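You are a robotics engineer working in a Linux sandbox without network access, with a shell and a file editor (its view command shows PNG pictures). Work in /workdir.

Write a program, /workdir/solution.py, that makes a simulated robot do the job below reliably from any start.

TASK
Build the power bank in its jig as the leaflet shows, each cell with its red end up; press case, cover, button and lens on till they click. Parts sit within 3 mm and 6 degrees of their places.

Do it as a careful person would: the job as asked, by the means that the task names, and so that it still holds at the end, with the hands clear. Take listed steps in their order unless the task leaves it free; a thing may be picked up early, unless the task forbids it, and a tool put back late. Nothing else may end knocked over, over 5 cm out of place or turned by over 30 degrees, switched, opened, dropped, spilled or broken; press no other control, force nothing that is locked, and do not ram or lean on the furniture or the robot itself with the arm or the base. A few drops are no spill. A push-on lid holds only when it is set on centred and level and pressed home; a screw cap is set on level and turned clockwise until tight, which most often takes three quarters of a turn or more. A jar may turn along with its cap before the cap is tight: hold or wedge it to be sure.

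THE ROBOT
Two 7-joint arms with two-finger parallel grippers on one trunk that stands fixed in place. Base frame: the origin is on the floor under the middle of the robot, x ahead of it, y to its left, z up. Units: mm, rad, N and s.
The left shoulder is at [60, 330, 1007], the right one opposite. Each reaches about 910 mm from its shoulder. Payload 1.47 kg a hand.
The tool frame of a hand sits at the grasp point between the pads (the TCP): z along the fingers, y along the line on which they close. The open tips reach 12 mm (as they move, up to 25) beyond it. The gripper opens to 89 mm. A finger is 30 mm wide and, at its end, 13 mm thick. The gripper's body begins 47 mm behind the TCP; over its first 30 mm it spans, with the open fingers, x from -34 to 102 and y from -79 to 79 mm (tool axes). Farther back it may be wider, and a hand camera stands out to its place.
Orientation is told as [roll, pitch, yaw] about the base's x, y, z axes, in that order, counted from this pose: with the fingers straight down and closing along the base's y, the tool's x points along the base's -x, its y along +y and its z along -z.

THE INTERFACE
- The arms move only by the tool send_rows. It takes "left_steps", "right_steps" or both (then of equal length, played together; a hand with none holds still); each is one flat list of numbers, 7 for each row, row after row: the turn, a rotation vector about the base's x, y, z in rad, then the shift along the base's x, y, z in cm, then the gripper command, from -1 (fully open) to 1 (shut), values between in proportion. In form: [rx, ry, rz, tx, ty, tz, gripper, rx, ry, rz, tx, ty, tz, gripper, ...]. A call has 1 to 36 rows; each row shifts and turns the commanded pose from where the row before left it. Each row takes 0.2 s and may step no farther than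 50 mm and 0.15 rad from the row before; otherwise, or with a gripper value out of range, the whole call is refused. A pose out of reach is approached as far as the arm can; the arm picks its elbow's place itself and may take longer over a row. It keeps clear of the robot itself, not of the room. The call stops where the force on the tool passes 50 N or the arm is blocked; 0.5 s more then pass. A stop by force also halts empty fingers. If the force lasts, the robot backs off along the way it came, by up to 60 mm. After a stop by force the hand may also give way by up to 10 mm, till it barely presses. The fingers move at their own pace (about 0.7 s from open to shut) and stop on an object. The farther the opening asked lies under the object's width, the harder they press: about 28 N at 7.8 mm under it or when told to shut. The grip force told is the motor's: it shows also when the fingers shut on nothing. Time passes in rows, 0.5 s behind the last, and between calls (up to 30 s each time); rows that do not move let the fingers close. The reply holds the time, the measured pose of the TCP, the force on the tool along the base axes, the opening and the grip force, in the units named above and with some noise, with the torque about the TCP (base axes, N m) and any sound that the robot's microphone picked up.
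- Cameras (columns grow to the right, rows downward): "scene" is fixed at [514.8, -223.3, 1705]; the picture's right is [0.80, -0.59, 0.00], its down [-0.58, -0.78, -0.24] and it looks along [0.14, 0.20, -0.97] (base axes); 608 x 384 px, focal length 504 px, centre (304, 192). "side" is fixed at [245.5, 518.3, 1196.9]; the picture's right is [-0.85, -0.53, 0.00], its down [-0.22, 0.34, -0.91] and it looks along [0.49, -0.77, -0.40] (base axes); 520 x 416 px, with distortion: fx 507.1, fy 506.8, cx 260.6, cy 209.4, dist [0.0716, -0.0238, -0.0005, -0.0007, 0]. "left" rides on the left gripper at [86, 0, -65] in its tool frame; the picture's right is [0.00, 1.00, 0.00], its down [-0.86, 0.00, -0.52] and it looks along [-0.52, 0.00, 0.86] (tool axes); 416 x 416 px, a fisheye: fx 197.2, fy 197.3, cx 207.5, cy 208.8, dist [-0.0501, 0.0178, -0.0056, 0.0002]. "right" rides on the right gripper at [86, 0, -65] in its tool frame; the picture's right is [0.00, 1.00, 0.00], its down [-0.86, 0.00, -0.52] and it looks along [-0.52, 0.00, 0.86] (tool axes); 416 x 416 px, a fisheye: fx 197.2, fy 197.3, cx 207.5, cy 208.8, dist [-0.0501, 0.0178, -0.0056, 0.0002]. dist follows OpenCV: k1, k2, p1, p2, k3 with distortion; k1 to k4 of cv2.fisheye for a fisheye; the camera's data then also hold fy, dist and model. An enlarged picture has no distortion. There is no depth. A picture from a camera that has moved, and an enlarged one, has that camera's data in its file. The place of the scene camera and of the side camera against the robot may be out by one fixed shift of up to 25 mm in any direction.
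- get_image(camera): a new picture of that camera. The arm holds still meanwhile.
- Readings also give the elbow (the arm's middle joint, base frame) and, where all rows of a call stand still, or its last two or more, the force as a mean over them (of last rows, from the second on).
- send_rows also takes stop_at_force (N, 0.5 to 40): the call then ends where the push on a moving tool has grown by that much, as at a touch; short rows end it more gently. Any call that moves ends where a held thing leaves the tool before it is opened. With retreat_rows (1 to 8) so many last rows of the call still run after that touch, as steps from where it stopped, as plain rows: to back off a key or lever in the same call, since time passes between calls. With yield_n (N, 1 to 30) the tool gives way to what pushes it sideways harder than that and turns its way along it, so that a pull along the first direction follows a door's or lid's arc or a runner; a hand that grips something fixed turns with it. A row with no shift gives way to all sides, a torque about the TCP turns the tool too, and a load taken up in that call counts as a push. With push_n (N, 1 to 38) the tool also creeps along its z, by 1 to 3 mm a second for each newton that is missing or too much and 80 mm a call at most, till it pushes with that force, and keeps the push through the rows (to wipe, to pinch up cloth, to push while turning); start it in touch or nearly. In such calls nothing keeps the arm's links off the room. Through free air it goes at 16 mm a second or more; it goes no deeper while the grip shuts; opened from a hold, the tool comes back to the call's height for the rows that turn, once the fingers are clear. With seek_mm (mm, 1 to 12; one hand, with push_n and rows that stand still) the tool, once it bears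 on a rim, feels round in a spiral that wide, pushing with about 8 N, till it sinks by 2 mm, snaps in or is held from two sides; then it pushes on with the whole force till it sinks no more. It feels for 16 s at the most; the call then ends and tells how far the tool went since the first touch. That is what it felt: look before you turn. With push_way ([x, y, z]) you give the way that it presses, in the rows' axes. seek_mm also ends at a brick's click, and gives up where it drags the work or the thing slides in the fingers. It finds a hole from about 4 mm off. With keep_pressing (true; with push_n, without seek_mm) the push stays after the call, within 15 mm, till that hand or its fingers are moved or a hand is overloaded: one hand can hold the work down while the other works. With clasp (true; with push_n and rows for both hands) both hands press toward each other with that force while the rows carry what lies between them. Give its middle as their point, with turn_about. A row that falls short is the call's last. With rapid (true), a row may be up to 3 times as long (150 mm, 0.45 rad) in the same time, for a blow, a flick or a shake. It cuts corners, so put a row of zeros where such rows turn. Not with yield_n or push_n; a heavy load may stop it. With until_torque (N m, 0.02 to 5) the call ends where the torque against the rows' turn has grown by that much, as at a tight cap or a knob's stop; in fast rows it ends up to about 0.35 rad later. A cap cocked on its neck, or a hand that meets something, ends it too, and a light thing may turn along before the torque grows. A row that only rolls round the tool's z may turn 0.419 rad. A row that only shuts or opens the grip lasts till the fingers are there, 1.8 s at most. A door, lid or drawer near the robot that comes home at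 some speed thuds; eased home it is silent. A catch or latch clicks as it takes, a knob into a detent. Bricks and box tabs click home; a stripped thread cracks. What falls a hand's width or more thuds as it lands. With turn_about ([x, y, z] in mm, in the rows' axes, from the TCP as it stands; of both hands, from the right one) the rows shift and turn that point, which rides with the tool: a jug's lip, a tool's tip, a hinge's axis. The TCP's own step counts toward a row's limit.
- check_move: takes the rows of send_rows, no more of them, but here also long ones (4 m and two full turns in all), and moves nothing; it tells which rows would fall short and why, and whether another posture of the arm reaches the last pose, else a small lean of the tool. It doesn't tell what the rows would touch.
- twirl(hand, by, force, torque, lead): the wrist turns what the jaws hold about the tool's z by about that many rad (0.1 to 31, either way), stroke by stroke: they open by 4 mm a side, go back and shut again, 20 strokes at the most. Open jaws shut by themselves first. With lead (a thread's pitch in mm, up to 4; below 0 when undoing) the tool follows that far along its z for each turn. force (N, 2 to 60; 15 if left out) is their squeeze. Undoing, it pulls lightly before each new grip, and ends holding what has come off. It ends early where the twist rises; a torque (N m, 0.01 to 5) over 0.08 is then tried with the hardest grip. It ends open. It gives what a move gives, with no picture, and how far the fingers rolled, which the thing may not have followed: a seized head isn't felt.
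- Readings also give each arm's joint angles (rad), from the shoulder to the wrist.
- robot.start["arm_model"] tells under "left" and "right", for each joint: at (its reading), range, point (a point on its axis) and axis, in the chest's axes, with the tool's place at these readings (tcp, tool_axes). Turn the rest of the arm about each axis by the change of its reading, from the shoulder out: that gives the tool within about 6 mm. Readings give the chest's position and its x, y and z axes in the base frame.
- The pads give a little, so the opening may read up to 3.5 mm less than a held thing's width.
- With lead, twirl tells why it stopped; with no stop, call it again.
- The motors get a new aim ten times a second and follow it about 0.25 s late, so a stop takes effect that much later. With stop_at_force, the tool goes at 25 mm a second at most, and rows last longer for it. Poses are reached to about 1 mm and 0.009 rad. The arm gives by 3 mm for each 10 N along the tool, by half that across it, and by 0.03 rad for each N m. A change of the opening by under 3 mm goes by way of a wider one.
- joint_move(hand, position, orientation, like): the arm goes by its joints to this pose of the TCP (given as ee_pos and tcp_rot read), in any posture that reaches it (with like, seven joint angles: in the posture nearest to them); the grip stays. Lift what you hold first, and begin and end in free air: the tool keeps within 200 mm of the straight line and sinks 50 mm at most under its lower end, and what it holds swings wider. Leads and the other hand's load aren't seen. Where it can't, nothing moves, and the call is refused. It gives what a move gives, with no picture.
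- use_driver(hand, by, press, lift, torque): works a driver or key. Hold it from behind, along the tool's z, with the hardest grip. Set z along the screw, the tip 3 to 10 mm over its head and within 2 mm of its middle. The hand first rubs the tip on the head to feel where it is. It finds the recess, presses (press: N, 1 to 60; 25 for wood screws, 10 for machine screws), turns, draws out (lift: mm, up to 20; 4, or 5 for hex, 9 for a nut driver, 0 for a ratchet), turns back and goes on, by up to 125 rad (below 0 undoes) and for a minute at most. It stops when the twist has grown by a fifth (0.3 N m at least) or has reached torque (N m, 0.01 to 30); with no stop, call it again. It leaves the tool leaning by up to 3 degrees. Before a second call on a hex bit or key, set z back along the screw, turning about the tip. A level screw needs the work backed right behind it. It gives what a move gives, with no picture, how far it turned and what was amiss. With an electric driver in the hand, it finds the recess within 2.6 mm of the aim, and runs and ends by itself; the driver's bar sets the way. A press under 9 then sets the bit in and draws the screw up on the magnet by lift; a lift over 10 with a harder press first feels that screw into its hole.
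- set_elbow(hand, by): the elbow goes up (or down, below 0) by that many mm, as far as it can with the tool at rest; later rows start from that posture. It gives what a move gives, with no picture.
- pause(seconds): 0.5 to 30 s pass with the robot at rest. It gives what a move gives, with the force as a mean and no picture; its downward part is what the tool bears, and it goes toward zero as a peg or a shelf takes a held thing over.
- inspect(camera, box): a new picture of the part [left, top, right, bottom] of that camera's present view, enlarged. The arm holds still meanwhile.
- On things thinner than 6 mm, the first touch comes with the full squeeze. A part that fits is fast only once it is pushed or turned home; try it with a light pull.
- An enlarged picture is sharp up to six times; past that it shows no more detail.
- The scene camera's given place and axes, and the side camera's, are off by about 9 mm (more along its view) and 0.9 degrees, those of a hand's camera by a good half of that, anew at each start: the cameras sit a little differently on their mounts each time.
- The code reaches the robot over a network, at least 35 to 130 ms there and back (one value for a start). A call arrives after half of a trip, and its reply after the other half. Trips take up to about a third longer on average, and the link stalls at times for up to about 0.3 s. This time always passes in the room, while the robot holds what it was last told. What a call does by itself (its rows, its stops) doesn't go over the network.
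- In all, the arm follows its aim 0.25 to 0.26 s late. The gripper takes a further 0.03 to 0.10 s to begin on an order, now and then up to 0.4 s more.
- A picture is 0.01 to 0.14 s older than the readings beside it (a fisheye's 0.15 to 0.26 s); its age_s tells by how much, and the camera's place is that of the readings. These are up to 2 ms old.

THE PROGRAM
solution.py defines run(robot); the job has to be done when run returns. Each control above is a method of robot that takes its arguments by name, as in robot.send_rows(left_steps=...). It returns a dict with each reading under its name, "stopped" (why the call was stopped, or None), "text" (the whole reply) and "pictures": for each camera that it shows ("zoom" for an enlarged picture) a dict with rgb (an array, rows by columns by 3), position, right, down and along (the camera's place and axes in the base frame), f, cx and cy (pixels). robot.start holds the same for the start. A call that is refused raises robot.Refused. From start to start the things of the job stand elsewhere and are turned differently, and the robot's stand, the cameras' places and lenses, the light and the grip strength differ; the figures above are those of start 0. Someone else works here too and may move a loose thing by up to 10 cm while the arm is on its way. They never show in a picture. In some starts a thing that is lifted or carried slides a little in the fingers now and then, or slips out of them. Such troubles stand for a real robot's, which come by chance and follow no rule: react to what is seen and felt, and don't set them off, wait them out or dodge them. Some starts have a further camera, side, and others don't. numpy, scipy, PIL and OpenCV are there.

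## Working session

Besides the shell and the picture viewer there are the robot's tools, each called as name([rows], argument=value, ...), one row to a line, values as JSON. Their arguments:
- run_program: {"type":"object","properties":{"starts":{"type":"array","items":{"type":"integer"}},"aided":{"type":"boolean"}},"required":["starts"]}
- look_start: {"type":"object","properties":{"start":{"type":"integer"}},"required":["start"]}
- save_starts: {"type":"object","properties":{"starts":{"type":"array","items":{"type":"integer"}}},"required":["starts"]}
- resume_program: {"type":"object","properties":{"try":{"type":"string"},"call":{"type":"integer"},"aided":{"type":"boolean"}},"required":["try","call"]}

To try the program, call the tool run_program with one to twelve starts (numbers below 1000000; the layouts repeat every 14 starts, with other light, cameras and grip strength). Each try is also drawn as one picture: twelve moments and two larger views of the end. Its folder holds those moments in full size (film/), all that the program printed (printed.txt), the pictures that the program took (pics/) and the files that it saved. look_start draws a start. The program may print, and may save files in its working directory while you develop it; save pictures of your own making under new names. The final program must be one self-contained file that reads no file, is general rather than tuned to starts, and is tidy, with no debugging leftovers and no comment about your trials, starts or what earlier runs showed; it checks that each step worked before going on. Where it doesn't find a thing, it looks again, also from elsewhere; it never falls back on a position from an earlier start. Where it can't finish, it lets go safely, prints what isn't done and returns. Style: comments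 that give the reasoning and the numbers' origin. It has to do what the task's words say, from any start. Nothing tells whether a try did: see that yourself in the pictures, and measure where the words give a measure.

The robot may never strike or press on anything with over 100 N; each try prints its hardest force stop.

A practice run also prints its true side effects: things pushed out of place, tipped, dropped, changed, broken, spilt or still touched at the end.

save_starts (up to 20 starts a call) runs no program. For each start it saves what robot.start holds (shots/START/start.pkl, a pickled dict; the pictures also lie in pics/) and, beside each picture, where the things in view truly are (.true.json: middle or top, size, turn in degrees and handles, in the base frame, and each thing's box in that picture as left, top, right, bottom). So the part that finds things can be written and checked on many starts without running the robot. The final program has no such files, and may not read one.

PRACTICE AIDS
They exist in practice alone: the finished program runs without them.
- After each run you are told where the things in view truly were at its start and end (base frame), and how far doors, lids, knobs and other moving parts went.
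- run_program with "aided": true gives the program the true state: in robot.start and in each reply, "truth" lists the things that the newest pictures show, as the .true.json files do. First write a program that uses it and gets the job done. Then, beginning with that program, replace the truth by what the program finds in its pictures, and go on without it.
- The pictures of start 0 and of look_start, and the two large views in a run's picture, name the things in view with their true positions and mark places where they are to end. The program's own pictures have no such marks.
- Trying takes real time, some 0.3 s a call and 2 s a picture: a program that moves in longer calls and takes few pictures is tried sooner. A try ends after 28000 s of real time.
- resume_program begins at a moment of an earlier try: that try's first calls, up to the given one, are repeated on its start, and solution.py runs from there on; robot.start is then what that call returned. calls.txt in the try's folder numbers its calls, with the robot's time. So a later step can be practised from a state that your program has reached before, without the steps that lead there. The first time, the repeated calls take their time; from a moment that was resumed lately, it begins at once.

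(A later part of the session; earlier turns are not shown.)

```bash
cd /workdir && cat runs/031_start19/log.txt | head -100; echo ------; cat runs/031_start26/log.txt | head -100; cat d14.py
```

```text
right camera: 63 sightings agree to 0.05 mm
left camera: 62 sightings agree to 0.07 mm
== 0 grey cell spacer  call 59 t 101 view 18
no hold 96
== 0 black cell spacer  call 64 t 125 view 19
  plan left w 46 depth 7 pitch 45 at [0. 0. 0.] tilt 45 70 644.50 55.49 749.08|r0.0 p0.2 y80.9 -> 643.83 54.90 836.36|r180.0 p-65.0 y-150.0
  closed 45.8 16.7 [ 1.   0.1 -1.1] off [-0.06 -0.96  0.31]
  views [21, 22, 23]
== 0 red contact plate  call 91 t 185 view 24
  plan right w 43 depth 4.0 pitch 50 at [0. 0. 0.] tilt 50 65 648.90 -300.67 745.44|r-0.3 p0.3 y78.3 -> 648.98 -298.98 831.38|r-180.0 p65.0 y-90.0
  closed 42.7 7.3 [-0.2 -0.4  0.2] off [ 0.43 -0.55  0.8 ]
  views [26, 27, 28]
== 0 top cover  call 116 t 238 view 29
no hold 288
== 0 blue contact plate  call 119 t 242 view 30
  plan left w 45 depth 4.0 pitch 45 at [-26.   0.   0.] tilt 46 70 557.94 59.47 746.81|r-4.9 p-0.6 y83.3 -> 557.25 58.99 817.06|r-180.0 p65.0 y-90.0
miss something was in the way of the hand
== 0 power board  call 132 t 268 view 32
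no hold 96
== 0 button  call 136 t 277 view 33
no hold 96
== 0 lens  call 139 t 282 view 34
  plan right w 18 depth 5.4 pitch 60 at [0. 0. 0.] tilt 60 55 605.85 -218.13 745.80|r0.0 p0.0 y0.0 -> 608.33 -220.30 800.66|r180.0 p65.0 y120.0
  closed 17.7 17.1 [ 0.9  0.5 -0.7] off [-0.98  0.15 -0.22]
  views [36, 37, 38]
== 0 orange case  call 166 t 342 view 39
  plan right w 3.2 depth 13 pitch 50 at [-46.4   0.    0. ] tilt 50 40 765.18 -300.24 811.04|r0.0 p-0.1 y86.6 -> 764.99 -337.40 763.90|r90.0 p0.0 y0.0
  closed 3.3 24.8 [ 0.4 -0.2  0.9] off [-0.26 -0.29 -0.97]
  views [41, 42, 43]
The power bank is built.
------
right camera: 64 sightings agree to 0.06 mm
left camera: 63 sightings agree to 0.08 mm
== 0 grey cell spacer  call 69 t 146 view 21
no hold 96
== 0 black cell spacer  call 72 t 153 view 22
  plan left w 46 depth 7 pitch 45 at [0. 0. 0.] tilt 45 70 652.80 54.16 747.83|r-0.1 p-0.1 y100.4 -> 652.10 53.68 835.99|r180.0 p-65.0 y-150.0
  closed 45.9 16.7 [ 0.5 -0.2  0.2] off [-0.54 -0.35 -0.42]
  views [24, 25, 26]
== 0 red contact plate  call 98 t 211 view 27
  plan right w 43 depth 4.0 pitch 55 at [0. 0. 0.] tilt 55 60 649.50 -296.26 745.49|r-0.4 p0.3 y79.6 -> 649.34 -295.10 831.00|r180.0 p65.0 y-60.0
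  closed 42.9 8.2 [ 0.4 -1.5  0.4] off [-0.07 -0.12 -0.76]
  views [29, 30, 31]
== 0 top cover  call 124 t 266 view 32
no hold 480
== 0 blue contact plate  call 127 t 270 view 33
  plan left w 45 depth 4.0 pitch 45 at [26.  0.  0.] tilt 45 70 573.24 58.29 745.30|r0.6 p0.0 y98.0 -> 572.92 57.52 816.68|r-180.0 p-65.0 y-120.0
  closed 44.6 8.1 [ 0.1 -0.2  0.4] off [-0.33 -0.11 -0.09]
  views [35, 36, 37]
== 0 power board  call 157 t 335 view 38
no hold 96
== 0 button  call 163 t 346 view 39
no hold 96
== 0 lens  call 166 t 351 view 40
no hold 96
== 0 orange case  call 169 t 357 view 41
  plan right w 3.2 depth 13 pitch 50 at [-46.4   0.    0. ] tilt 50 40 764.13 -295.43 811.22|r-0.0 p-0.0 y93.2 -> 764.38 -332.04 763.52|r90.0 p0.0 y0.0
  closed 2.9 24.9 [0.2 0.4 0.1] off [-0.35  0.3  -1.25]
  views [43, 44, 45]
The power bank is built.
def _turn_all(self):
    BUILDER.append(self)
    self.vacant = [self.all(GREY)[0].first[:2]]
    order = [GREY, BLACK, RED, COVER, BLUE, BOARD, BUTTON, LENS, CASE]
    for kind in order:
        th = self.all(kind)[0]; mark(self, Seat(kind, th.pose, 0))
        try:
            views = self.locate(th)
            att = [turn('x', 90), turn('x', -90)] if kind is CASE else [turn('y', a) for a in ((135, -135) if kind is GREY else (115, -115))]
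            self.vacant = [th.first[:2]] + ([self.all(k)[0].first[:2] for k in (GREY, BLACK)] if kind.round else [])
            if kind is COVER: self.vacant += [th.first[:2] - (x, y) for x in (0, 30) for y in (-30, 30)]
            if kind.round: GRIPS[kind] = grips(ANY_WAY, GRIPS[kind][0].width, GRIPS[kind][0].depth, 7, room=3.5, near=3, pitches=range(40, 61, 5))
            goal = Rest(self.rests(th, att, (0,) if kind is CASE else (0, 20, 40, 55)), self.mat)
            hold = self.plan(th, goal)
            if not hold: print('no hold', len(goal.poses)); continue
            print('  plan', hold.arm.side, 'w', hold.grip.width, 'depth', hold.grip.depth, 'pitch', hold.grip.pitch, 'at', hold.grip.at, 'tilt %.0f %.0f' % (tilt_of(hold.start @ hold.grip.pose), tilt_of(hold.goal @ hold.grip.pose)), show(hold.start), '->', show(hold.goal))
            self.pick(hold, views, False)
            self.lay_down(hold, hold.goal)
            p = np.r_[th.place[:2], self.mat + 20]
            vs = self.all_round(self.nearer(p), around(p, 60, 20), 170); print('  views', [v.id for v in vs])
            th.pose = level(*p[:2], self.mat + (53 if kind is CASE else 22 if kind is GREY else 8), yaw_of(hold.goal))
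        except Miss as m:
            print('miss', m); self.recover()
Builder.steps = _turn_all
```

```bash
cd /workdir && cat src/00_head.py src/10_parts.py src/20_vision.py
```

```text
"""Builds the eight-cell power bank in its jig.

Lengths are in mm and angles in degrees unless a name says otherwise. A pose is a 4x4 matrix.
A part's frame sits in the middle of its top face, x along its length, z up.
"""
import functools
import itertools
import re

import cv2
import numpy as np
from scipy import fft, ndimage
from scipy.optimize import least_squares
from scipy.spatial.transform import Rotation


class Failure(Exception):
    """A step can't be done."""


class Miss(Failure):
    """An attempt went wrong; another may succeed."""


# ------------------------------------------------------------------------------------ geometry

def pose(position=(0, 0, 0), axes=np.eye(3)):
    T = np.eye(4)
    T[:3, :3], T[:3, 3] = axes, position
    return T


def shift(x=0.0, y=0.0, z=0.0):
    return pose((x, y, z))


def turn(axis, degrees):
    return pose(axes=Rotation.from_euler(axis, degrees, degrees=True).as_matrix())


def nudge(six):
    """The pose for three shifts and a rotation vector (rad)."""
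    return pose(six[:3], Rotation.from_rotvec(six[3:]).as_matrix())


def six_of(T):
    return np.r_[T[:3, 3], Rotation.from_matrix(T[:3, :3]).as_rotvec()]


def inverse(T):
    return pose(-T[:3, :3].T @ T[:3, 3], T[:3, :3].T)


def carry(T, points):
    return np.asarray(points) @ T[:3, :3].T + T[:3, 3]


def yaw_of(T):
    return np.degrees(np.arctan2(T[1, 0] - T[0, 1], T[0, 0] + T[1, 1]))


def tilt_of(T):
    return np.degrees(np.arccos(min(1.0, abs(T[2, 2]))))


def level(x, y, z, yaw=0.0):
    return shift(x, y, z) @ turn('z', yaw)


def wrap(degrees, period=360.0):
    return (degrees + period / 2) % period - period / 2


def norm(v, axis=-1):
    return np.linalg.norm(v, axis=axis)


def unit(v):
    return v / np.maximum(np.linalg.norm(v, axis=-1, keepdims=True), 1e-9)


def gap(A, B):
    return norm(A[:3, 3] - B[:3, 3])


def corners(low, high):
    return np.array(list(itertools.product(*zip(low, high))), float)


# --------------------------------------------------------------------------------------- parts
# Sizes and colours are those of the product's parts, measured in enlarged hand-camera pictures.

MAT, METAL, DARK = (178, 125, 125), (225, 220, 205), (62, 60, 55)
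PITCH = 21.5
CELL_PLACES = [(x * PITCH, y * PITCH) for y in (0.5, -0.5) for x in (-1.5, -0.5, 0.5, 1.5)]


class Patch:
    """A rounded rectangle on a part's top face: a mark of that colour, or a hole if it has none.

    z is the height of its edge over the face. Only a sharp patch serves for exact measuring.
    """

    def __init__(self, at, size, corner=None, colour=None, z=0.0, sharp=True):
        self.at, self.half = np.array(at, float), np.ones(2) * size / 2
        self.corner = min(self.half) if corner is None else corner
        self.colour, self.z, self.sharp = colour, z, sharp

    def distance(self, xy):
        q = abs(xy - self.at) - self.half + self.corner
        return norm(np.maximum(q, 0)) + np.minimum(q.max(-1), 0) - self.corner

    def rim(self):
        """Points on the edge, 1.5 mm apart, and the outward normals there."""
        core = self.half - self.corner
        arc = max(1, round(self.corner * np.pi / 2 / 1.2))
        points, normals = [], []
        for quarter in range(4):
            for angle in (quarter + (np.arange(arc) + 0.5) / arc) * np.pi / 2:
                normals.append(np.array([np.cos(angle), np.sin(angle)]))
                points.append(np.sign(normals[-1]) * core + self.corner * normals[-1])
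            out = np.array([(1, 0), (0, 1), (-1, 0), (0, -1)][quarter], float)
            reach = core @ abs(out[::-1])
            for along in np.linspace(-reach, reach, int(reach / 0.75) + 2)[1:-1]:
                normals.append(out)
                points.append(out * self.half + along * out[::-1])
        return np.c_[self.at + points, np.full(len(points), self.z)], np.c_[normals, np.zeros(len(points))]


class Shape:
    """A part as the cameras see it: a block with marks and holes, the same after `period` degrees.

    face: the size of the coloured face, where a rim in the walls' colour lies round it.
    foot: how far under the face the colour ends where a wall faces the camera; None leaves such edges out.
    depth: of its holes. funnel: width and depth of the chamfer round them. rise: how far pins or ports stand over the face.
    tall: how far the part reaches under its face, where that is more than the block that is drawn.
    """

    def __init__(self, name, size, corner, colour, patches=(), period=180, face=None, foot=None, wall=None,
                 depth=None, rise=0.0, funnel=None, tall=None):
        self.name, self.size, self.colour, self.period = name, np.array(size, float), colour, period
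        self.height, self.patches, self.foot, self.rise, self.funnel = size[2], list(patches), foot, rise, funnel
        self.depth, self.round = self.height if depth is None else depth, corner is None
        self.wall = 0.75 * np.array(colour) if wall is None else wall
        self.body = Patch((0, 0), size[:2], corner)
        self.box = corners((*-self.body.half, -(tall or self.height)), (*self.body.half, rise))
        self.outline = self.body if face is None else Patch((0, 0), face)
        points, normals, outer = [], [], []
        for patch in [self.outline] + [p for p in self.patches if p.sharp]:
            rim, out = patch.rim()
            free = np.ones(len(rim), bool)
            for other in self.patches:
                if other is not patch:
                    free &= other.distance(rim[:, :2]) > 0.8
            points.append(rim[free])
            normals.append(out[free] * (1 if patch is self.outline else -1))  # away from the face
            outer += [patch is self.outline] * free.sum()
        self.points, self.normals, self.outer = np.vstack(points), np.vstack(normals), np.array(outer)
        self.face = self.points - 0.9 * self.normals

    def paint(self, xy, slope):
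        """The colours met by rays that cross the top plane at xy and run on by `slope` a mm of depth,
        and how far each ray passes outside the part."""
        outside = np.min([self.body.distance(xy + slope * depth)
                          for depth in np.linspace(0, self.height, 2 + int(self.height / 8))], axis=0)
        on_face = self.outline.distance(xy) < 0
        rgb = np.where(on_face[..., None], self.colour, np.where(outside[..., None] < 0, self.wall, MAT))
        for patch in self.patches:
            inside = patch.distance(xy) < 0
            if patch.colour is None:
                rgb[inside] = 0.7 * np.array(self.wall)
                rgb[inside & (patch.distance(xy + slope * self.depth) < 0)] = 0.55 * np.array(MAT)
            else:
                rgb[inside] = patch.colour
        return rgb, outside


def contacts(diameter):
    strips = [Patch((0, y * PITCH), (3 * PITCH, 4), 0, METAL, sharp=False) for y in (-0.5, 0.5)]
    return strips + [Patch(at, diameter, colour=METAL, z=0.2) for at in CELL_PLACES]


PIN_HOLES = [Patch((x, 0), 4.85) for x in (-PITCH, PITCH)]
PORTS, BUTTON_PLACE, LENS_PLACE = [(-33, -10), (-12, -10)], (12, -10), (33, 0)

BLUE = Shape('blue contact plate', (87.3, 44.3, 1.6), 2.5, (65, 95, 175), contacts(11.8), foot=0.5)
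GREY = Shape('grey cell spacer', (87.9, 45.3, 22), 2.5, (160, 155, 145), [Patch(at, 20.9) for at in CELL_PLACES],
             funnel=(1.17, 1.85))
BLACK = Shape('black cell spacer', (88.4, 45.4, 11), 2, DARK, [Patch(at, 10.8) for at in CELL_PLACES], depth=3, rise=9)
RED = Shape('red contact plate', (85.8, 42.9, 1.6), 2.5, (215, 58, 48), contacts(8.8) + PIN_HOLES, foot=0.2)
YELLOW = Shape('insulating plate', (85.8, 43, 1.6), 2.5, (222, 192, 100), PIN_HOLES, foot=0.2)
BOARD = Shape('power board', (85.8, 43, 1.6), 2.5, (50, 115, 60), period=360, foot=0.2, rise=7.5, patches=PIN_HOLES + [
    *(Patch(at, (14, 7), 0, (200, 200, 210), sharp=False) for at in PORTS),
    Patch(LENS_PLACE, 6, colour=METAL, sharp=False),
    *(Patch(at, size, 0, DARK, sharp=False)
      for at, size in (((-31, 12), 10), ((-9, 11), 10), ((9, 11), (7, 9)), (BUTTON_PLACE, 6)))])
CASE = Shape('orange case', (95.7, 52.8, 74), 4.5, (225, 95, 35), [Patch((0, 0), (89.5, 46.5), 1.5)], wall=(200, 72, 22))
COVER = Shape('top cover', (95.9, 52.7, 6), 4.5, DARK, period=360, depth=2, patches=[
    *(Patch((x, y - 0.3), (14.5, 7.6), 0.5) for x, y in PORTS), Patch(BUTTON_PLACE, 8.7), Patch(LENS_PLACE, 12.7),
    Patch((-12, 11), (56, 6), 0, (125, 122, 112), sharp=False)])
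CELL = Shape('cell', (18.3, 18.3, 0), None, (225, 70, 55), [Patch((0, 0), 7.6, colour=METAL)], period=1,
             face=14.36, foot=0, wall=(25, 130, 110), tall=65)
BUTTON = Shape('button', (12.6, 12.6, 5), None, (240, 228, 210), period=1, foot=4.8, tall=8)
LENS = Shape('lens', (18, 18, 0), None, (245, 228, 175), period=1, face=14.5, foot=0, wall=(200, 190, 175), tall=8)
JIG = Shape('jig', (123.5, 80.5, 8), 6, (185, 135, 80), foot=8.5, patches=[
    Patch((0, 0), (104, 60), 2, DARK, sharp=False), *(Patch((x, 0), 6.5, colour=METAL, z=0.2) for x in (-56, 56))])
COLLAR = Shape('cell holder', (29, 29, 18), None, DARK)
RACK = Shape('cell rack', (186, 86, 4), 5, DARK)
BRACKETS = Shape('jig brackets', (109, 66, 20), 0, DARK)

# How parts look that have fallen over. A lying cell's frame is in its middle, with x toward the red end.
ROD = Shape('cell', (65, 18.3, 9.15), 0, CELL.wall, period=360, rise=9.15)
FLAT_CASE = Shape('orange case', (95.7, 74, 52.8), 1, CASE.colour, wall=CASE.wall)
BACKS = {}
FALLEN = {CASE: FLAT_CASE, **BACKS}

# How high each top lies over the mat at the start. Plates lie on 7 mm ribs, on the mat, or askew on both.
LIES = {JIG: 8.0, BLUE: 7.0, GREY: 22.0, CELL: 68.5, BLACK: 11.0, RED: 7.0, YELLOW: 7.0, BOARD: 5.0, CASE: 73.8,
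        COVER: 6.0, BUTTON: 7.5, LENS: 8.3}
PLATES = (BLUE, RED, YELLOW, BOARD)


# -------------------------------------------------------------------------------------- vision

def tones(rgb):
    """Two colour ratios and the brightness, as logarithms: a shadow changes only the last.
    The 15 counts keep the grain of black pixels out of the ratios."""
    log = np.log(np.asarray(rgb, np.float32) + 15)
    return np.stack([log[..., 0] - log[..., 1], log[..., 2] - log[..., 1], log.mean(-1)], -1)


def likeness(tone, wanted, spread, light):
    """1 for the wanted tone, falling off with `spread` in colour and `light` in brightness.
    Strong colours pale in a shadow, so they get more room."""
    spread = spread * (1 + 1.2 * norm(wanted[:2]))
    off = (tone - wanted) / (spread, spread, light)
    return np.exp(-0.5 * (off ** 2).sum(-1))


def in_sight(eye, points, blocks):
    """Which of the points no block hides from the eye. A block is (pose, low corner, high corner)."""
    seen = np.ones(np.shape(points)[:-1], bool)
    for T, low, high in blocks:
        start = carry(inverse(T), eye)
        rays = (points - eye) @ T[:3, :3] + 1e-9
        a, b = (low - 1.0 - start) / rays, (high + 1.0 - start) / rays
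        seen &= np.maximum(np.minimum(a, b).max(-1), 0.0) > np.minimum(np.maximum(a, b).min(-1), 1.0)
    return seen


class View:
    """An undistorted picture, its camera's pose, and the blocks that hide a part of it."""

    def __init__(self, picture, tool=None, opening=0.0):
        u, _, vt = np.linalg.svd(np.c_[picture['right'], picture['down'], picture['along']])
        self.camera = pose(picture['position'], u @ vt)
        self.rgb = picture['rgb'].astype(np.float32)
        self.f, self.centre = picture['f'], np.array([picture['cx'], picture['cy']])
        self.tool, self.gains = tool, np.ones(3, np.float32)
        self.blocks = [] if tool is None else [(tool, *box) for box in finger_boxes(opening)]

    def project(self, points):
        local = carry(inverse(self.camera), points)
        return local[..., :2] / np.maximum(local[..., 2:], 1.0) * self.f + self.centre

    def on_plane(self, pixels, z):
        rays = np.c_[(np.reshape(pixels, (-1, 2)) - self.centre) / self.f, np.ones(np.size(pixels) // 2)]
        rays = rays @ self.camera[:3, :3].T
        return self.camera[:3, 3] + rays * (z - self.camera[2, 3]) / rays[:, 2:]

    def colours(self, pixels):
        """The colours at a 2-D array of pixels."""
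        return self.gains * cv2.remap(self.rgb, pixels.astype(np.float32), None, cv2.INTER_LINEAR,
                                      borderMode=cv2.BORDER_REPLICATE)

    def sees(self, points):
        pixels = self.project(points)
        inside = ((pixels > 3) & (pixels < np.array(self.rgb.shape[1::-1]) - 4)).all(-1)
        return inside & in_sight(self.camera[:3, 3], points, self.blocks)


def grid(half_x, half_y, step):
    nx, ny = int(half_x / step), int(half_y / step)
    return step * np.stack(np.meshgrid(np.arange(-nx, nx + 1), np.arange(-ny, ny + 1), indexing='ij'), -1)


def grain(tone):
    """Which way the edges in a picture run, whatever their sign and nearly whatever their strength."""
    x, y = np.gradient(tone, axis=(0, 1))
    xx, yy, xy = (x * x).sum(-1), (y * y).sum(-1), (x * y).sum(-1)
    return np.dstack([xx - yy, 2 * xy]) / (xx + yy + 0.03 ** 2)[..., None]


def match(view, shape, plane, reach, yaws, cluttered):
    """Compares the picture with the part as it would look on the mat, its top in that plane and within
    `reach` of the plane's origin. Gives the places tried, and their scores (1 at most) for each yaw.
    `cluttered`: it may lie on other things, so that edges of any colour count for half of the score."""
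    step = 1.0 if shape.round else 3.0 if shape is CASE else 2.0
    margin = 0.0 if shape is CELL else 4.0  # a cell's end is seldom seen against the mat
    eye = carry(inverse(plane), view.camera[:3, 3])
    aside, above = -eye[:2], max(eye[2], 20.0)
    radius = norm(shape.size[:2]) / 2
    stamp = grid(*(np.maximum(radius, (radius * above + abs(aside) * shape.height) / (above + shape.height)) + margin), step)
    slope = (stamp + aside) / above
    pad = np.array(stamp.shape[:2]) // 2
    area = grid(*((int(reach / step) + pad + 1.5) * step), step)
    points = carry(plane, np.dstack([area, np.zeros(area.shape[:2])]))
    weights = np.array([1, 1, 0.6], np.float32)  # brightness counts less, as shadows change it
    blur = 0.5 * step * view.f / norm(eye)
    sharp, view.rgb = view.rgb, cv2.GaussianBlur(view.rgb, (0, 0), max(blur, 0.3))
    seen = view.sees(points)[..., None].astype(np.float32)
    picture = tones(view.colours(view.project(points))) * weights
    view.rgb = sharp
    size = [fft.next_fast_len(n, True) for n in area.shape[:2]]
    inner = np.array(area.shape[:2]) - 2 * pad

    def spectrum(a):
        return fft.rfft2(a.astype(np.float32), size, axes=(0, 1))

    def correlate(product):
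        return fft.irfft2(product, size, axes=(0, 1))[:inner[0], :inner[1]]

    seen_f, picture_f, grain_f = spectrum(seen), spectrum(picture * seen), spectrum(grain(picture) * seen)
    power_f = spectrum((picture ** 2).sum(-1, keepdims=True) * seen)
    scores = []
    for yaw in yaws:
        axes = turn('z', yaw)[:2, :2]
        rgb, outside = shape.paint(stamp @ axes, slope @ axes)
        mask = (outside < margin)[..., None].astype(np.float32)
        model = tones(cv2.GaussianBlur(rgb.astype(np.float32), (0, 0), 0.6)) * weights
        edges = grain(model / 4) * mask
        model = (model - (model * mask).sum((0, 1)) / mask.sum()) * mask
        mask_f, model_f = spectrum(mask).conj(), spectrum(model).conj()
        count = np.maximum(correlate(seen_f * mask_f)[..., 0], 1)
        picture_sum, model_sum = correlate(picture_f * mask_f), correlate(seen_f * model_f)
        both = correlate((picture_f * model_f).sum(-1)) - (picture_sum * model_sum).sum(-1) / count
        spread = correlate(power_f * mask_f)[..., 0] - (picture_sum ** 2).sum(-1) / count
        # Unlike a plain correlation, this also asks for the right amount of contrast, and what is
        # out of sight earns nothing.
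        score = 2 * both / (np.maximum(spread, 0) + (model ** 2).sum())
        if cluttered:
            score = (score + correlate((grain_f * spectrum(edges).conj()).sum(-1)) / norm(edges).sum()) / 2
        scores.append(score)
    return area[pad[0]:pad[0] + inner[0], pad[1]:pad[1] + inner[1]], np.array(scores)


def best_first(found):
    return sorted(found, key=lambda item: -item[0])


def search(views, shape, plane, reach, yaws=None, count=1, cluttered=False):
    """The best `count` (score, pose) for the part in all the pictures. A tall part's looks change with its
    place in a picture, so a wide area is taken in tiles, over which its foot shifts by 10 mm at most."""
    yaws = np.arange(0, shape.period, 7.5) if yaws is None else yaws
    tiles = int(np.ceil(reach * (shape.height + 1) / (views[0].camera[2, 3] - plane[2, 3] + shape.height) / 10))
    found = []
    for offset in itertools.product(reach * ((2 * np.arange(tiles) + 1) / tiles - 1), repeat=2):
        tile = plane @ shift(*offset)
        places, scores = zip(*(match(view, shape, tile, reach / tiles, yaws, cluttered) for view in views))
        scores = np.mean(scores, axis=0)
        best = scores.max(0)
        found += [(best[i, j], tile @ level(*places[0][i, j], 0, yaws[scores[:, i, j].argmax()]))
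                  for i, j in np.argwhere((best == ndimage.maximum_filter(best, 5)) & (best > 0.1))]
    kept = []
    for score, T in best_first(found):
        if len(kept) < count and all(gap(T, other) > 12 for _, other in kept):
            kept.append((score, T))
    return kept


def climb(views, shape, score, T):
    """Tilts, raises and lowers a match for as long as that betters its score."""
    for size in (1.0, 1.0, 0.5):
        planes = [T @ shift(z=5 * z) @ turn('x', 16 * x) @ turn('y', 11 * y)
                  for x, y, z in size * np.array(list(itertools.product((0, -1, 1), repeat=3)))]
        found = [item for plane in planes for item in search(views, shape, plane, 6, (-4, 0, 4), cluttered=True)]
        score, T = best_first([(score, T)] + found)[0]
    return score, T


def find_edges(view, shape, T, span):
    """Looks across the part's edges, `span` mm either way, for where its colour ends. Gives the
    model points, the pixels found, the edges' normals in the picture (mm a pixel) and weights."""
    points, normals = shape.points.copy(), shape.normals
    eye = carry(inverse(T), view.camera[:3, 3])
    walled = shape.outer & (((eye - points) * normals).sum(1) > 0)
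    points[walled, 2] = -(shape.foot or 0)
    seen = view.sees(carry(T, points + normals)) & view.sees(carry(T, points - normals))
    if shape.foot is None:
        seen &= ~walled
    if seen.sum() < 8:
        return None
    points, normals, walled = points[seen], normals[seen], walled[seen]
    pixels = view.project(carry(T, points))
    along = unit(view.project(carry(T, points + 0.1 * np.cross(normals, (0, 0, 1)))) - pixels)
    across = along[:, ::-1] * (1, -1)
    across *= np.sign(((view.project(carry(T, points + 0.1 * normals)) - pixels) * across).sum(1))[:, None]
    scale = norm(eye - points) / view.f

    # The face's colour in this light, from those of its pixels that may be the part's.
    face = tones(view.colours(view.project(carry(T, shape.face[seen]))[None])[0])
    own = tones(shape.colour)
    fitting = likeness(face, own, 0.16, 0.9) > 0.3
    if fitting.mean() > 0.15:
        own = np.median(face[fitting], axis=0)

    side = 6  # half pixels on either side of an edge; the pictures blur by about one pixel
    steps = int(span / scale.mean() * 2) + 2 * side
    offsets = np.arange(-steps, steps + 1) / 2
    lines = pixels[:, None] + offsets[:, None] * across[:, None]
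    rgb = sum(view.colours(lines + k * along[:, None]) for k in (-1, 0, 1)) / 3
    tone = tones(ndimage.uniform_filter1d(rgb, side - 1, axis=1))
    before, after = np.roll(tone, side // 2 + 1, 1), np.roll(tone, -side // 2 - 1, 1)
    # The jig's wall is much darker than its face, so there only the colour can tell where its foot is.
    shaded = (walled & (shape is JIG))[:, None]
    light = np.where(shaded, 0.12, 0.6)
    contrast = np.hypot(norm((after - before)[..., :2]), light * (after - before)[..., 2])
    response = contrast * np.where(shaded, likeness(before, own, 0.12, 1.5), likeness(before, own, 0.12, 0.5))
    response *= np.exp(-0.5 * (offsets * scale[:, None] / (1.5 * span)) ** 2)
    peak = response[:, 2 * side:-2 * side].argmax(1) + 2 * side
    rows = np.arange(len(points))
    strength = response[rows, peak]
    for _ in range(2):  # the edge is where the colour is halfway between its two sides
        window = rgb[rows[:, None], peak[:, None] + np.arange(-side, side + 1)]
        first, step = window[:, :2].mean(1), window[:, -2:].mean(1) - window[:, :2].mean(1)
        share = ((window - first[:, None]) * step[:, None]).sum(-1) / ((step ** 2).sum(-1)[:, None] + 1e-6)
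        exact = peak + side + 0.5 - np.clip(share, 0, 1).sum(1)
        peak = np.clip(np.round(exact).astype(int), side, 2 * steps - side)
    if shape.funnel:
        # A chamfer shows two edges, either of which may be the stronger; only together are they told apart.
        inner = view.project(carry(T, points + shape.funnel[0] * normals - (0, 0, shape.funnel[1])))
        apart = 2 * np.maximum(((inner - pixels) * across).sum(1), 0)
        fall = -ndimage.gaussian_filter1d(tones(rgb)[..., 2], 1.0, axis=1, order=1)
        second = ndimage.map_coordinates(abs(fall), np.broadcast_arrays(rows[:, None], steps + 2 * offsets + apart[:, None]), order=1)
        both = np.sqrt(np.maximum(fall, 0) * (second + 0.01)) * np.exp(-0.5 * (offsets * scale[:, None] / (1.5 * span)) ** 2)
        peak = both[:, 2 * side:-2 * side].argmax(1) + 2 * side
        window = both[rows[:, None], peak[:, None] + np.arange(-2, 3)] ** 2 + 1e-12
        hole = ~shape.outer[seen]
        exact[hole] = (peak + window @ np.arange(-2, 3) / window.sum(1))[hole]
        strength[hole] = 6 * both[rows, peak][hole]
    weight = np.clip((strength - 0.05) / 0.12, 0, 1) * np.where(walled, 0.6, 1)
    return points, pixels + (exact - steps)[:, None] / 2 * across, across * scale[:, None], weight


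def fit(views, shape, guess, leeway, start=None):
    """Lays the part's edges on those in the pictures. `leeway` tells how far the pose may be from the
    guess: x, y, z (mm) and about x, y, z (degrees), in the part's frame.
    Gives the pose and the share of the edges in sight that were found where it puts them."""
    # A seventh unknown is the part's size in the picture. For a small round part it is left free:
    # glare and blur change it by more than a millimetre of distance does.
    leeway = np.r_[leeway[:3], np.radians(leeway[3:]), 0.1 if shape.round else 1e-5]
    unknowns = np.r_[np.zeros(6) if start is None else six_of(inverse(guess) @ start), 0]
    span, quality = 2.0 if shape.round else 4.0, 0.0
    for width in (span, span, span / 2, 1.0, 1.0):
        edges = [(view, find_edges(view, shape, guess @ nudge(unknowns[:6]), width)) for view in views]
        edges = [(view, *found) for view, found in edges if found]
        if not edges:
            return guess, 0.0
        weight = np.concatenate([edge[4] for edge in edges])

        def misses(unknowns):
            T, scale = guess @ nudge(unknowns[:6]), (1 + unknowns[6], 1 + unknowns[6], 1)
            return np.concatenate([((view.project(carry(T, points * scale)) - pixels) * across).sum(1)
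                                   for view, points, pixels, across, _ in edges])

        for _ in range(4):
            miss = misses(unknowns)
            slopes = np.stack([(misses(unknowns + 1e-4 * row) - miss) / 1e-4 for row in np.eye(7)], 1)
            # Neighbouring points err alike: a picture counts as 30 readings good to 0.15 mm.
            trust = weight / (1 + (miss / (0.35 * width)) ** 2) ** 2 * 30 * len(edges) / len(miss) / 0.15 ** 2
            unknowns -= np.linalg.solve(slopes.T @ (slopes * trust[:, None]) + np.diag(leeway ** -2.0),
                                        slopes.T @ (trust * miss) + unknowns / leeway ** 2)
        pixel = np.concatenate([norm(edge[3]) for edge in edges])
        quality = np.mean((weight > 0.25) & (abs(misses(unknowns)) < np.maximum(0.5, 0.8 * pixel)))
        quality *= min(1.0, len(weight) / (0.35 * len(shape.points)))
    return guess @ nudge(unknowns[:6]), quality


def teal_map(view, floor):
    """1 where the picture has the cells' teal, -1 where it hasn't, and 0 where known things are in the way.
    Glare pales the teal but hardly changes its ratio of blue to green."""
    tone = tones(cv2.GaussianBlur(view.rgb, (0, 0), 0.7) * view.gains)
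    teal = np.clip((-0.2 - tone[..., 0]) / 0.35, 0, 1) * (abs(tone[..., 1] - tones(CELL.wall)[1]) < 0.17)
    pixels = np.indices(teal.shape)[::-1].reshape(2, -1).T
    return ((2 * teal - 1) * view.sees(view.on_plane(pixels, floor)).reshape(teal.shape)).astype(np.float32)


def find_cell(views, spot):
    """Finds a cell at any slant near a spot on the mat: a teal rod with a white band 8 mm from its red end.
    Many rods are tried, and the best are varied by less and less. Gives (score, middle, way to the red end)."""
    random, maps = np.random.default_rng(0), [teal_map(view, spot[2]) for view in views]

    def look(view, teal, points):
        return ndimage.map_coordinates(teal, np.moveaxis(view.project(points), -1, 0)[::-1], order=1)

    rings = np.r_[-35, np.arange(-30, 21, 5), 24.5, 30, 35][:, None, None]
    angles = np.radians([-90, -65, -30, 0, 30, 65, 90])[:, None]
    radii = np.where(abs(angles) > 1.5, 10.6, 9.15)  # the outermost samples lie beside the rod
    wanted = np.where((abs(rings) > 32) | (rings == 24.5), -1.5, 1.0) * np.ones_like(radii)
    wanted = np.where(radii > 10, -2.0, wanted)[..., 0]

    def scores(rods):
        middles, ways, total = rods[:, None, None, :3], unit(rods[:, None, None, 3:]), 0
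        for view, teal in zip(views, maps):
            side = unit(np.cross(ways, middles - view.camera[:3, 3]))
            points = middles + rings * ways + radii * (np.sin(angles) * side + np.cos(angles) * np.cross(ways, side))
            seen = look(view, teal, points)
            # Any empty place has no teal where there should be none, so that alone earns nothing.
            total += (np.where(wanted > 0, seen, np.maximum(seen, 0)) * wanted).sum((1, 2))
        return total / len(views) / wanted[wanted > 0].sum()

    points = spot + random.uniform((-60, -60, 2), (60, 60, 120), (150000, 3))
    seen = np.array([look(view, teal, points) for view, teal in zip(views, maps)])
    points = points[(seen.min(0) > -0.2) & (seen.sum(0) > 1)]
    if len(points) < 20:
        return 0.0, spot, np.array([0, 0, 1.0])
    a, b = points[random.integers(len(points), size=(2, 3000))]
    rods = np.c_[(a + b) / 2, 30 * unit(a - b + random.normal(0, 1, a.shape))]
    for spread in np.geomspace(5, 0.3, 14):
        best = rods[np.argsort(-scores(rods))[:40]]
        rods = np.repeat(best, 15, axis=0) + random.normal(0, spread, (600, 6))
        rods = np.vstack([best, best * (1, 1, 1, -1, -1, -1), rods])
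    return scores(best[:1])[0], best[0, :3], unit(best[0, 3:])
```

```bash
cd /workdir && cat src/25_gripper.py src/30_arm.py
```

```text
# ------------------------------------------------------------------------------------- gripper

WIDE_OPEN = 88.9


def tip_reach(opening):
    """How far the tips reach beyond the TCP: the fingers swing on 55 mm links (12 mm open, 25 at most)."""
    return np.sqrt(55.0 ** 2 - (opening / 2 - 9) ** 2) - 29.7


def finger_boxes(opening):
    """The fingers as (low, high) corners in the tool's frame: thin tip, thick shank, link."""
    tip, inner = tip_reach(opening), opening / 2
    boxes = []
    for half_width, thick, top, bottom in ((16, 6.3, tip - 8, tip), (16, 13, tip - 45, tip - 8), (12, 31, -50, tip - 42)):
        boxes.append((np.array([-half_width, inner, top]), np.array([half_width, inner + thick, bottom])))
        boxes.append((np.array([-half_width, -inner - thick, top]), np.array([half_width, -inner, bottom])))
    return boxes


def hand_boxes(opening):
    """The fingers, and behind them the knuckles, the body with the wrist, its cable box and the camera."""
    return finger_boxes(opening) + [(np.array(low, float), np.array(high, float)) for low, high in (
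        ((-9, -79, -85), (9, 79, -42)), ((-36, -50, -130), (36, 50, -47)), ((-48, -48, -250), (48, 48, -130)),
        ((-58, -18, -125), (-30, 18, -80)), ((30, -18, -105), (108, 18, -60)))]


@functools.lru_cache
def hand_points(opening):
    """Points 5 mm apart on the edges of the hand's boxes, for finding what it would touch."""
    points = []
    for low, high in hand_boxes(opening):
        for a, b in itertools.combinations(corners(low, high), 2):
            if np.count_nonzero(a - b) == 1:
                points.append(np.linspace(a, b, int(norm(a - b) / 5) + 2))
    return np.vstack(points)


def tool_pose(position, heading, lean=(0, 0, 0)):
    """Fingers down, the camera toward `heading`, then leaned by a level rotation vector (rad)."""
    return shift(*position) @ nudge(np.r_[0, 0, 0, lean]) @ turn('z', heading) @ turn('x', 180)


def lean_toward(azimuth, degrees):
    """The lean that swings the fingers' tips out toward that azimuth."""
    return np.radians(degrees) * np.array([np.sin(np.radians(azimuth)), -np.cos(np.radians(azimuth)), 0])


def lowest(T, opening):
    """The height of the tips' lowest point; their corners are rounded by 3 mm."""
    tips = np.vstack([corners(*box) for box in finger_boxes(opening)[:2]])
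    return carry(T, tips)[:, 2].min() + 3 * (abs(T[2, 0]) + abs(T[2, 2]) - 1)


class Grip:
    """A way to hold a part: the tool's pose in the part's frame, and the openings that go with it.

    The pads close on `width` at the place `at`, with the camera toward `heading`. The tool is pitched
    about the line on which they close, and the tips' lowest point goes `depth` under that place.
    The opening asked is `squeeze` under the width, at about 3 N a mm. `feel`: go down till a touch.
    `early`: how far over its seat the part must be let go at the latest.
    `face`: the frame in which all this is told, where the hand comes at a side of the part and not at its top.
    """

    def __init__(self, heading, pitch, width, depth, squeeze, at=(0, 0, 0), room=5.0, cost=0.0, feel=False,
                 near=16.0, early=-3.0, face=np.eye(4)):
        self.heading, self.pitch, self.width, self.depth, self.at = heading, pitch, width, depth, np.array(at, float)
        self.feel, self.early, self.face = feel, early, face
        self.open, self.shut = min(WIDE_OPEN, width + 2 * room), max(0.0, width - squeeze)
        self.cost = cost + abs(pitch)
        # A pitched pad dips in with one corner only; the middle of what dips in belongs on `at`.
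        # A round part is touched along one line, which is kept `near` that corner, where the hold is deep.
        angle, side = np.radians(max(abs(pitch), 0.1)), 1 if pitch >= 0 else -1
        corner = depth + 3 * (np.sin(angle) + np.cos(angle) - 1)
        middle = (min(corner / np.tan(angle), 32 * np.cos(angle)) - corner * np.tan(angle)) / 2
        middle = min(middle, near) if pitch else 16.0
        self.pose = (face @ shift(*at) @ level(0, 0, -corner, heading) @ shift(x=-side * middle) @ turn('y', -pitch)
                     @ turn('x', 180) @ shift(16 * side, 0, -tip_reach(width)))


def either_way(pitches):
    return sorted({sign * pitch for pitch in pitches for sign in (1, -1)})


def grips(headings, *sizes, pitches=range(0, 61, 5), **details):
    return [Grip(heading, pitch, *sizes, **details) for heading in headings for pitch in either_way(pitches)]


ACROSS, ALONG, ANY_WAY = (0, 180), (90, -90), range(0, 360, 30)
# The pads end 1.5 mm short of the tips, so upright fingers climb onto a thin part. Pitched, a pad's corner gets under its edge.
CORNERS = range(20, 61, 5)


def across(width, depth, squeeze, cost=0, **details):
    """Holds across a part: in its middle or, where that is hemmed in, toward an end."""
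    return [grip for x in (0, -26, 26)
            for grip in grips(ACROSS, width, depth, squeeze, at=(x, 0, 0), cost=cost + abs(x), **details)]


def plate_grips(width, length=None):
    """A thin plate gets a light squeeze, as a hard one makes it spring out; and as deep a hold as it allows."""
    found = []
    for depth, cost in ((4.0, 0), (2.8, 10), (1.6, 25)):
        found += across(width, depth, 3.2, cost + 10, room=3.5, pitches=CORNERS)
        found += grips(ALONG, length, depth, 3.2, cost=cost, pitches=CORNERS) if length else []
    return found


def wall_grips(**details):
    """Holds on an end wall of the case. The board stops the inner finger 13 mm short of the seat."""
    return [grip for x in (-46.4, 46.4) for grip in grips(ALONG, 3.2, 13, 8, at=(x, 0, 0), cost=40, early=13, **details)]


# Upright, the hand reaches 724 mm. Beyond that it must pitch outward, and so close along the far parts,
# which lie crosswise. Where a part is too long for that, it is held by something on it.
GRIPS = {
    BLUE: plate_grips(45),
    GREY: across(46, 10, 6),
    CELL: grips(ANY_WAY, 18.3, 9, 7, room=6, near=8, pitches=(0, 6, 12, 20, 30)),
    BLACK: across(46, 7, 6) + grips(ALONG, 46.5, 7.5, 5, at=(0, 0, 9), cost=50),  # by its pins
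    RED: plate_grips(43, 86),
    YELLOW: plate_grips(43, 86),
    BOARD: grips(ALONG, 35, 5.2, 5, at=(-22.5, -10, 7.5), room=4, cost=-20) + plate_grips(43),  # by its ports
    CASE: across(53, 18, 8) + wall_grips(),
    FLAT_CASE: [grip for side in (1, -1) for grip in wall_grips(face=shift(0, 37 * side, -26.4) @ turn('x', -90 * side))],
    COVER: across(53, 2.3, 4, room=3.5, pitches=CORNERS) + grips(  # by the outer slot and the other end
        ALONG, 73.6, 2.3, 3.2, at=(11.2, -10.3, 0), room=3.5, feel=True, pitches=(30, 35, 40, 45)),
    # The tips go down to the underside of their heads.
    BUTTON: grips(ANY_WAY, 12.8, 4.6, 7, room=3.5, near=3, pitches=(0, *range(15, 46, 5))),
    LENS: grips(ANY_WAY, 18, 5.4, 6, room=3.5, near=3, pitches=(0, *range(15, 46, 5))),
    ROD: [grip for x in range(-22, 30, 10) for depth, cost in ((7, 0), (4, 20)) for grip in grips(
        ACROSS, 18.3, depth, 9, at=(x, 0, 0), room=3.5, cost=cost + abs(x) / 2, pitches=range(0, 81, 10))]}

# The attitudes in which a fallen part is let go to come upright. The hand can't turn a plate by 180 degrees
# close to the mat; from 115 it topples the rest of the way.
RIGHTING = {ROD: [turn('y', -90)], FLAT_CASE: [turn('x', 90), turn('x', -90)],
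            **{back: [turn('y', 115), turn('y', -115)] for back in BACKS.values()}}

# The case is pushed home by its long walls, the others with shut fingers on top, clear of their neighbours.
PRESSES = {CASE: grips(ACROSS, 53, 18, 9, pitches=(0,)), **{
    shape: grips(ALONG, 0, 0, 0, at=(x, 0, 0), room=0, pitches=(0,)) for shape, x in ((COVER, -5), (BUTTON, 0), (LENS, 0))}}

# ----------------------------------------------------------------------------------------- arm

class Arm:
    """One arm with its gripper and camera."""

    LONGEST = 641.0   # shoulder to wrist; the arm model gives 649 with the elbow straight
    TWIST = 138.0     # the last joint turns 175 degrees either way, and the elbow's swing takes up to 35

    def __init__(self, robot, side, sounds):
        self.robot, self.side, self.sounds = robot, side, sounds
        self.sign = 1 if side == 'left' else -1
        self.shoulder = np.array(robot.start['chest position']) + (60, 330 * self.sign, 0)
        self.gains = np.ones(3, np.float32)
        self.read(robot.start)
        self.aim, self.doubt, self.grip = self.tool, 0.5, WIDE_OPEN  # doubt: the variance of the aim
        picture = robot.start['pictures'][side]
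        self.mount = inverse(self.tool) @ View(picture).camera
        self.lens = np.array([[picture['f'], 0, picture['cx']], [0, picture['fy'], picture['cy']], [0, 0, 1]])
        self.distortion, self.frame = np.array(picture['dist'], float), np.array(picture['rgb'].shape[1::-1])

    def read(self, reply):
        self.reply = reply
        self.sounds += re.findall('snap|click|pop', str(reply.get('heard')))
        axes = Rotation.from_euler('xyz', reply[self.side + '_tcp_rot']).as_matrix() @ np.diag([-1.0, 1, -1])
        self.tool = pose(reply[self.side + '_ee_pos'], axes)
        self.squeeze = reply[self.side + '_finger_force']
        self.opening, self.force = reply[self.side + '_opening'], np.array(reply[self.side + '_force'])

    def azimuth(self, position):
        out = position[:2] - self.shoulder[:2]
        return np.degrees(np.arctan2(out[1], out[0]))

    def bearing(self, T, twist=0.0):
        """Heading and lean of a tool pose. The last joint is in its middle when the camera points away
        from the shoulder, so headings are counted on from there and never cross the joint's stop."""
        lean = unit(np.cross((0, 0, -1), T[:3, 2])) * np.arccos(np.clip(-T[2, 2], -1, 1))
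        camera_side = Rotation.from_rotvec(-lean).apply(T[:3, 0])
        middle = self.azimuth(T[:3, 3]) + twist
        return middle + wrap(np.degrees(np.arctan2(camera_side[1], camera_side[0])) - middle), lean

    def heading(self):
        return self.bearing(self.aim, self.sign * np.degrees(self.reply[self.side + '_joint angles'][6]))[0]

    def stretch(self, T):
        """The wrist's centre lies 247 mm behind the TCP and 76 mm to the shoulder's side (arm model)."""
        back = self.shoulder - T[:3, 3] + 247 * T[:3, 2]
        return norm(back - 76 * unit(back - (back @ T[:3, 2]) * T[:3, 2]))

    def reaches(self, T):
        return self.stretch(T) <= self.LONGEST and abs(self.bearing(T)[0] - self.azimuth(T[:3, 3])) <= self.TWIST

    def within_reach(self, T):
        """The same pose, drawn toward the shoulder as far as need be."""
        for _ in range(3):
            T = shift(*(unit(self.shoulder[:2] - T[:2, 3]) * max(0.0, self.stretch(T) - self.LONGEST - 1))) @ T
        return T

    def path(self, targets, pace):
        """Poses on straight lines through the targets, `pace` mm and 0.14 rad apart at most."""
        poses, heading, lean = [self.aim], self.heading(), self.bearing(self.aim)[1]
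        for target in targets:
            start = poses[-1][:3, 3]
            new_heading, new_lean = self.bearing(target)
            swing = np.radians(abs(new_heading - heading)) + norm(new_lean - lean)
            count = int(np.ceil(max(norm(target[:3, 3] - start) / pace, swing / 0.14, 1e-6)))
            for t in np.arange(1, count + 1) / count:
                poses.append(self.within_reach(tool_pose(
                    start + t * (target[:3, 3] - start), heading + t * (new_heading - heading), lean + t * (new_lean - lean))))
            heading, lean = new_heading, new_lean
        return poses

    def send(self, poses, **options):
        command = float(np.clip(1 - 2 * self.grip / WIDE_OPEN, -1, 1))
        rows = []
        for a, b in zip(poses, poses[1:]):
            rows += [*Rotation.from_matrix(b[:3, :3] @ a[:3, :3].T).as_rotvec(), *(b - a)[:3, 3] / 10, command]
        self.read(self.robot.send_rows(**{self.side + '_steps': [float(v) for v in rows]}, **options))

    def move(self, *targets, pace=40.0, force=None):
        """Goes through the poses at `pace` mm a row. With `force` it stops at a touch and returns False.

        Rows are steps from the commanded pose, which no reading shows. The tool comes to rest some 1 mm
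        from it after a fast move and 0.45 mm after a slow one, so `aim` is a weighted mean of readings."""
        poses = self.path(targets, pace)
        length = sum(gap(a, b) for a, b in zip(poses, poses[1:]))
        poses.append(poses[-1])
        for first in range(0, len(poses) - 1, 36):
            leg = poses[first:first + 37]
            self.send(leg, **({'stop_at_force': force} if force else {}))
            self.aim, stopped = leg[-1], self.reply['stopped'] or ''
            if 'as was asked' in stopped:  # the command stays on its line, as far along as the tool got
                self.rest_on(min(leg, key=lambda T: gap(T, self.tool)), unit((leg[-1] - leg[0])[:3, 3]))
                return False
            if stopped:
                self.aim, self.doubt = self.tool, 0.3
                raise Miss(f'the {self.side} arm {stopped}')
        miss = six_of(inverse(self.aim) @ self.tool)
        if norm(miss[:3]) > 7 + 0.3 * norm(self.force) or norm(miss[3:]) > 0.05:  # it gives 0.3 mm a newton
            self.aim, self.doubt = self.tool, 9.0
            raise Miss(f'the {self.side} arm fell short by {norm(miss[:3]):.0f} mm')
        if length > 2.5 and norm(self.force) < 2.5:
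            gain = self.doubt / (self.doubt + (0.2 if pace <= 5 and length > 8 else 1.2))
            self.aim, self.doubt = self.aim @ nudge(miss * gain), (1 - gain) * self.doubt + 0.012
        return True

    def rest_on(self, T, way):
        self.aim = shift(*way * (way @ (self.tool - T)[:3, 3])) @ T
        self.doubt = max(self.doubt, 0.3)

    def settle(self, target):
        """Comes to the pose slowly. A third of the error that is left then tends to last, and is worked off.
        False at a touch."""
        if not self.move(target, pace=3, force=6):
            return False
        for _ in range(3):
            error = (self.tool - target)[:2, 3]
            if norm(error) < 0.6:
                break
            self.aim = shift(*error / 3) @ self.aim
            self.move(target)
        return True

    def wound_up(self):
        """As the arm works its elbow drifts round, and the first joint with it, toward its stop."""
        return abs(self.reply[self.side + '_joint angles'][2]) > 0.8

    def unwind(self, T):
        """Goes to the pose by the joints, in the posture with the elbow on top."""
        azimuth = self.azimuth(T[:3, 3])
        like = [-self.sign * np.radians(azimuth), 0.4, 0, 1.7, 0, 1.2, self.sign * np.radians(self.bearing(T)[0] - azimuth)]
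        angles = Rotation.from_matrix(T[:3, :3] @ np.diag([-1.0, 1, -1])).as_euler('xyz')
        self.read(self.robot.joint_move(hand=self.side, position=T[:3, 3].tolist(), orientation=angles.tolist(),
                                        like=[float(angle) for angle in like]))
        self.aim, self.doubt = self.tool, 0.5

    def set_opening(self, opening):
        self.grip = opening
        self.send([self.aim] * 2)

    def pause(self, seconds=0.5):
        self.read(self.robot.pause(seconds=seconds))

    def picture(self, points):
        """An enlarged picture that takes in the points."""
        self.pause()  # the picture is up to 0.26 s older than the readings, so the arm must have settled
        local = carry(inverse(self.tool @ self.mount), points)
        flat = np.clip(local[:, :2] / np.maximum(local[:, 2:], 10), -1.5, 1.5)
        # The picture takes in the undistorted corners of the box, so the box is the one inside them.
        bent = cv2.fisheye.distortPoints(corners(flat.min(0), flat.max(0))[None], self.lens, self.distortion)[0]
        low = np.minimum((bent[:2, 0].max(), bent[::2, 1].max()), self.frame - 50)
        high = np.maximum((bent[2:, 0].min(), bent[1::2, 1].min()), low + 30)
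        picture = self.robot.inspect(camera=self.side, box=[float(v) for v in (*low, *high)])['pictures']['zoom']
        view = View(picture, self.tool, self.opening)
        view.camera, view.gains = self.tool @ self.mount, self.gains
        return view

    def calibrate(self, views, tops):
        """Finds the camera's colour cast from the mat, and how it really sits on the hand: only with the
        true mounting do all the pictures agree on where the cells' red ends are. Gives those places."""
        tone = np.median([np.median(t[likeness(t, tones(MAT), 0.08, 0.7) > 0.4], axis=0)
                          for t in (tones(view.rgb[::4, ::4]) for view in views)], axis=0) - tones(MAT)
        self.gains = np.exp(-np.array([tone[0], 0, tone[1]]) + (tone[0] + tone[1]) / 3).astype(np.float32)
        correction = np.zeros(6)
        for reach in (16, 4):
            seen = []
            for view in views:
                view.gains = self.gains
                for number, top in enumerate(tops):
                    for score, T in search([view], CELL, shift(*top), reach):
                        T, quality = fit([view], CELL, T, (3, 3, 0.2, 0.1, 0.1, 0.1))
                        if score > 0.4 and quality > 0.8:
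                            seen.append((view, number, view.project(T[:3, 3]), gap(view.camera, T) / view.f))

            def misses(unknowns):
                for view in views:
                    view.camera = view.tool @ self.mount @ nudge(unknowns[:6])
                places = unknowns[6:].reshape(-1, 3)
                # The weak pull toward the first guess only settles what the pictures leave open.
                return np.concatenate([(view.project(places[number]) - pixel) * scale for view, number, pixel, scale in seen]
                                      + [unknowns[:6] * (0.01, 0.01, 0.01, 3, 3, 3), 0.002 * (places - tops).ravel()])

            unknowns = np.r_[correction, tops.ravel()]
            for robust in (2.0, 0.2):
                unknowns = least_squares(misses, unknowns, x_scale='jac', loss='cauchy', f_scale=robust).x
            miss = np.median(abs(misses(unknowns)[:2 * len(seen)])) if seen else np.inf
            correction, tops = unknowns[:6], unknowns[6:].reshape(-1, 3)
        print(f'{self.side} camera: {len(seen)} sightings agree to {miss:.2f} mm')
        if len(seen) < 20 or miss > 0.4:
            raise Failure(f'the {self.side} camera could not be calibrated')
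        self.mount = self.mount @ nudge(correction)
        return tops
```

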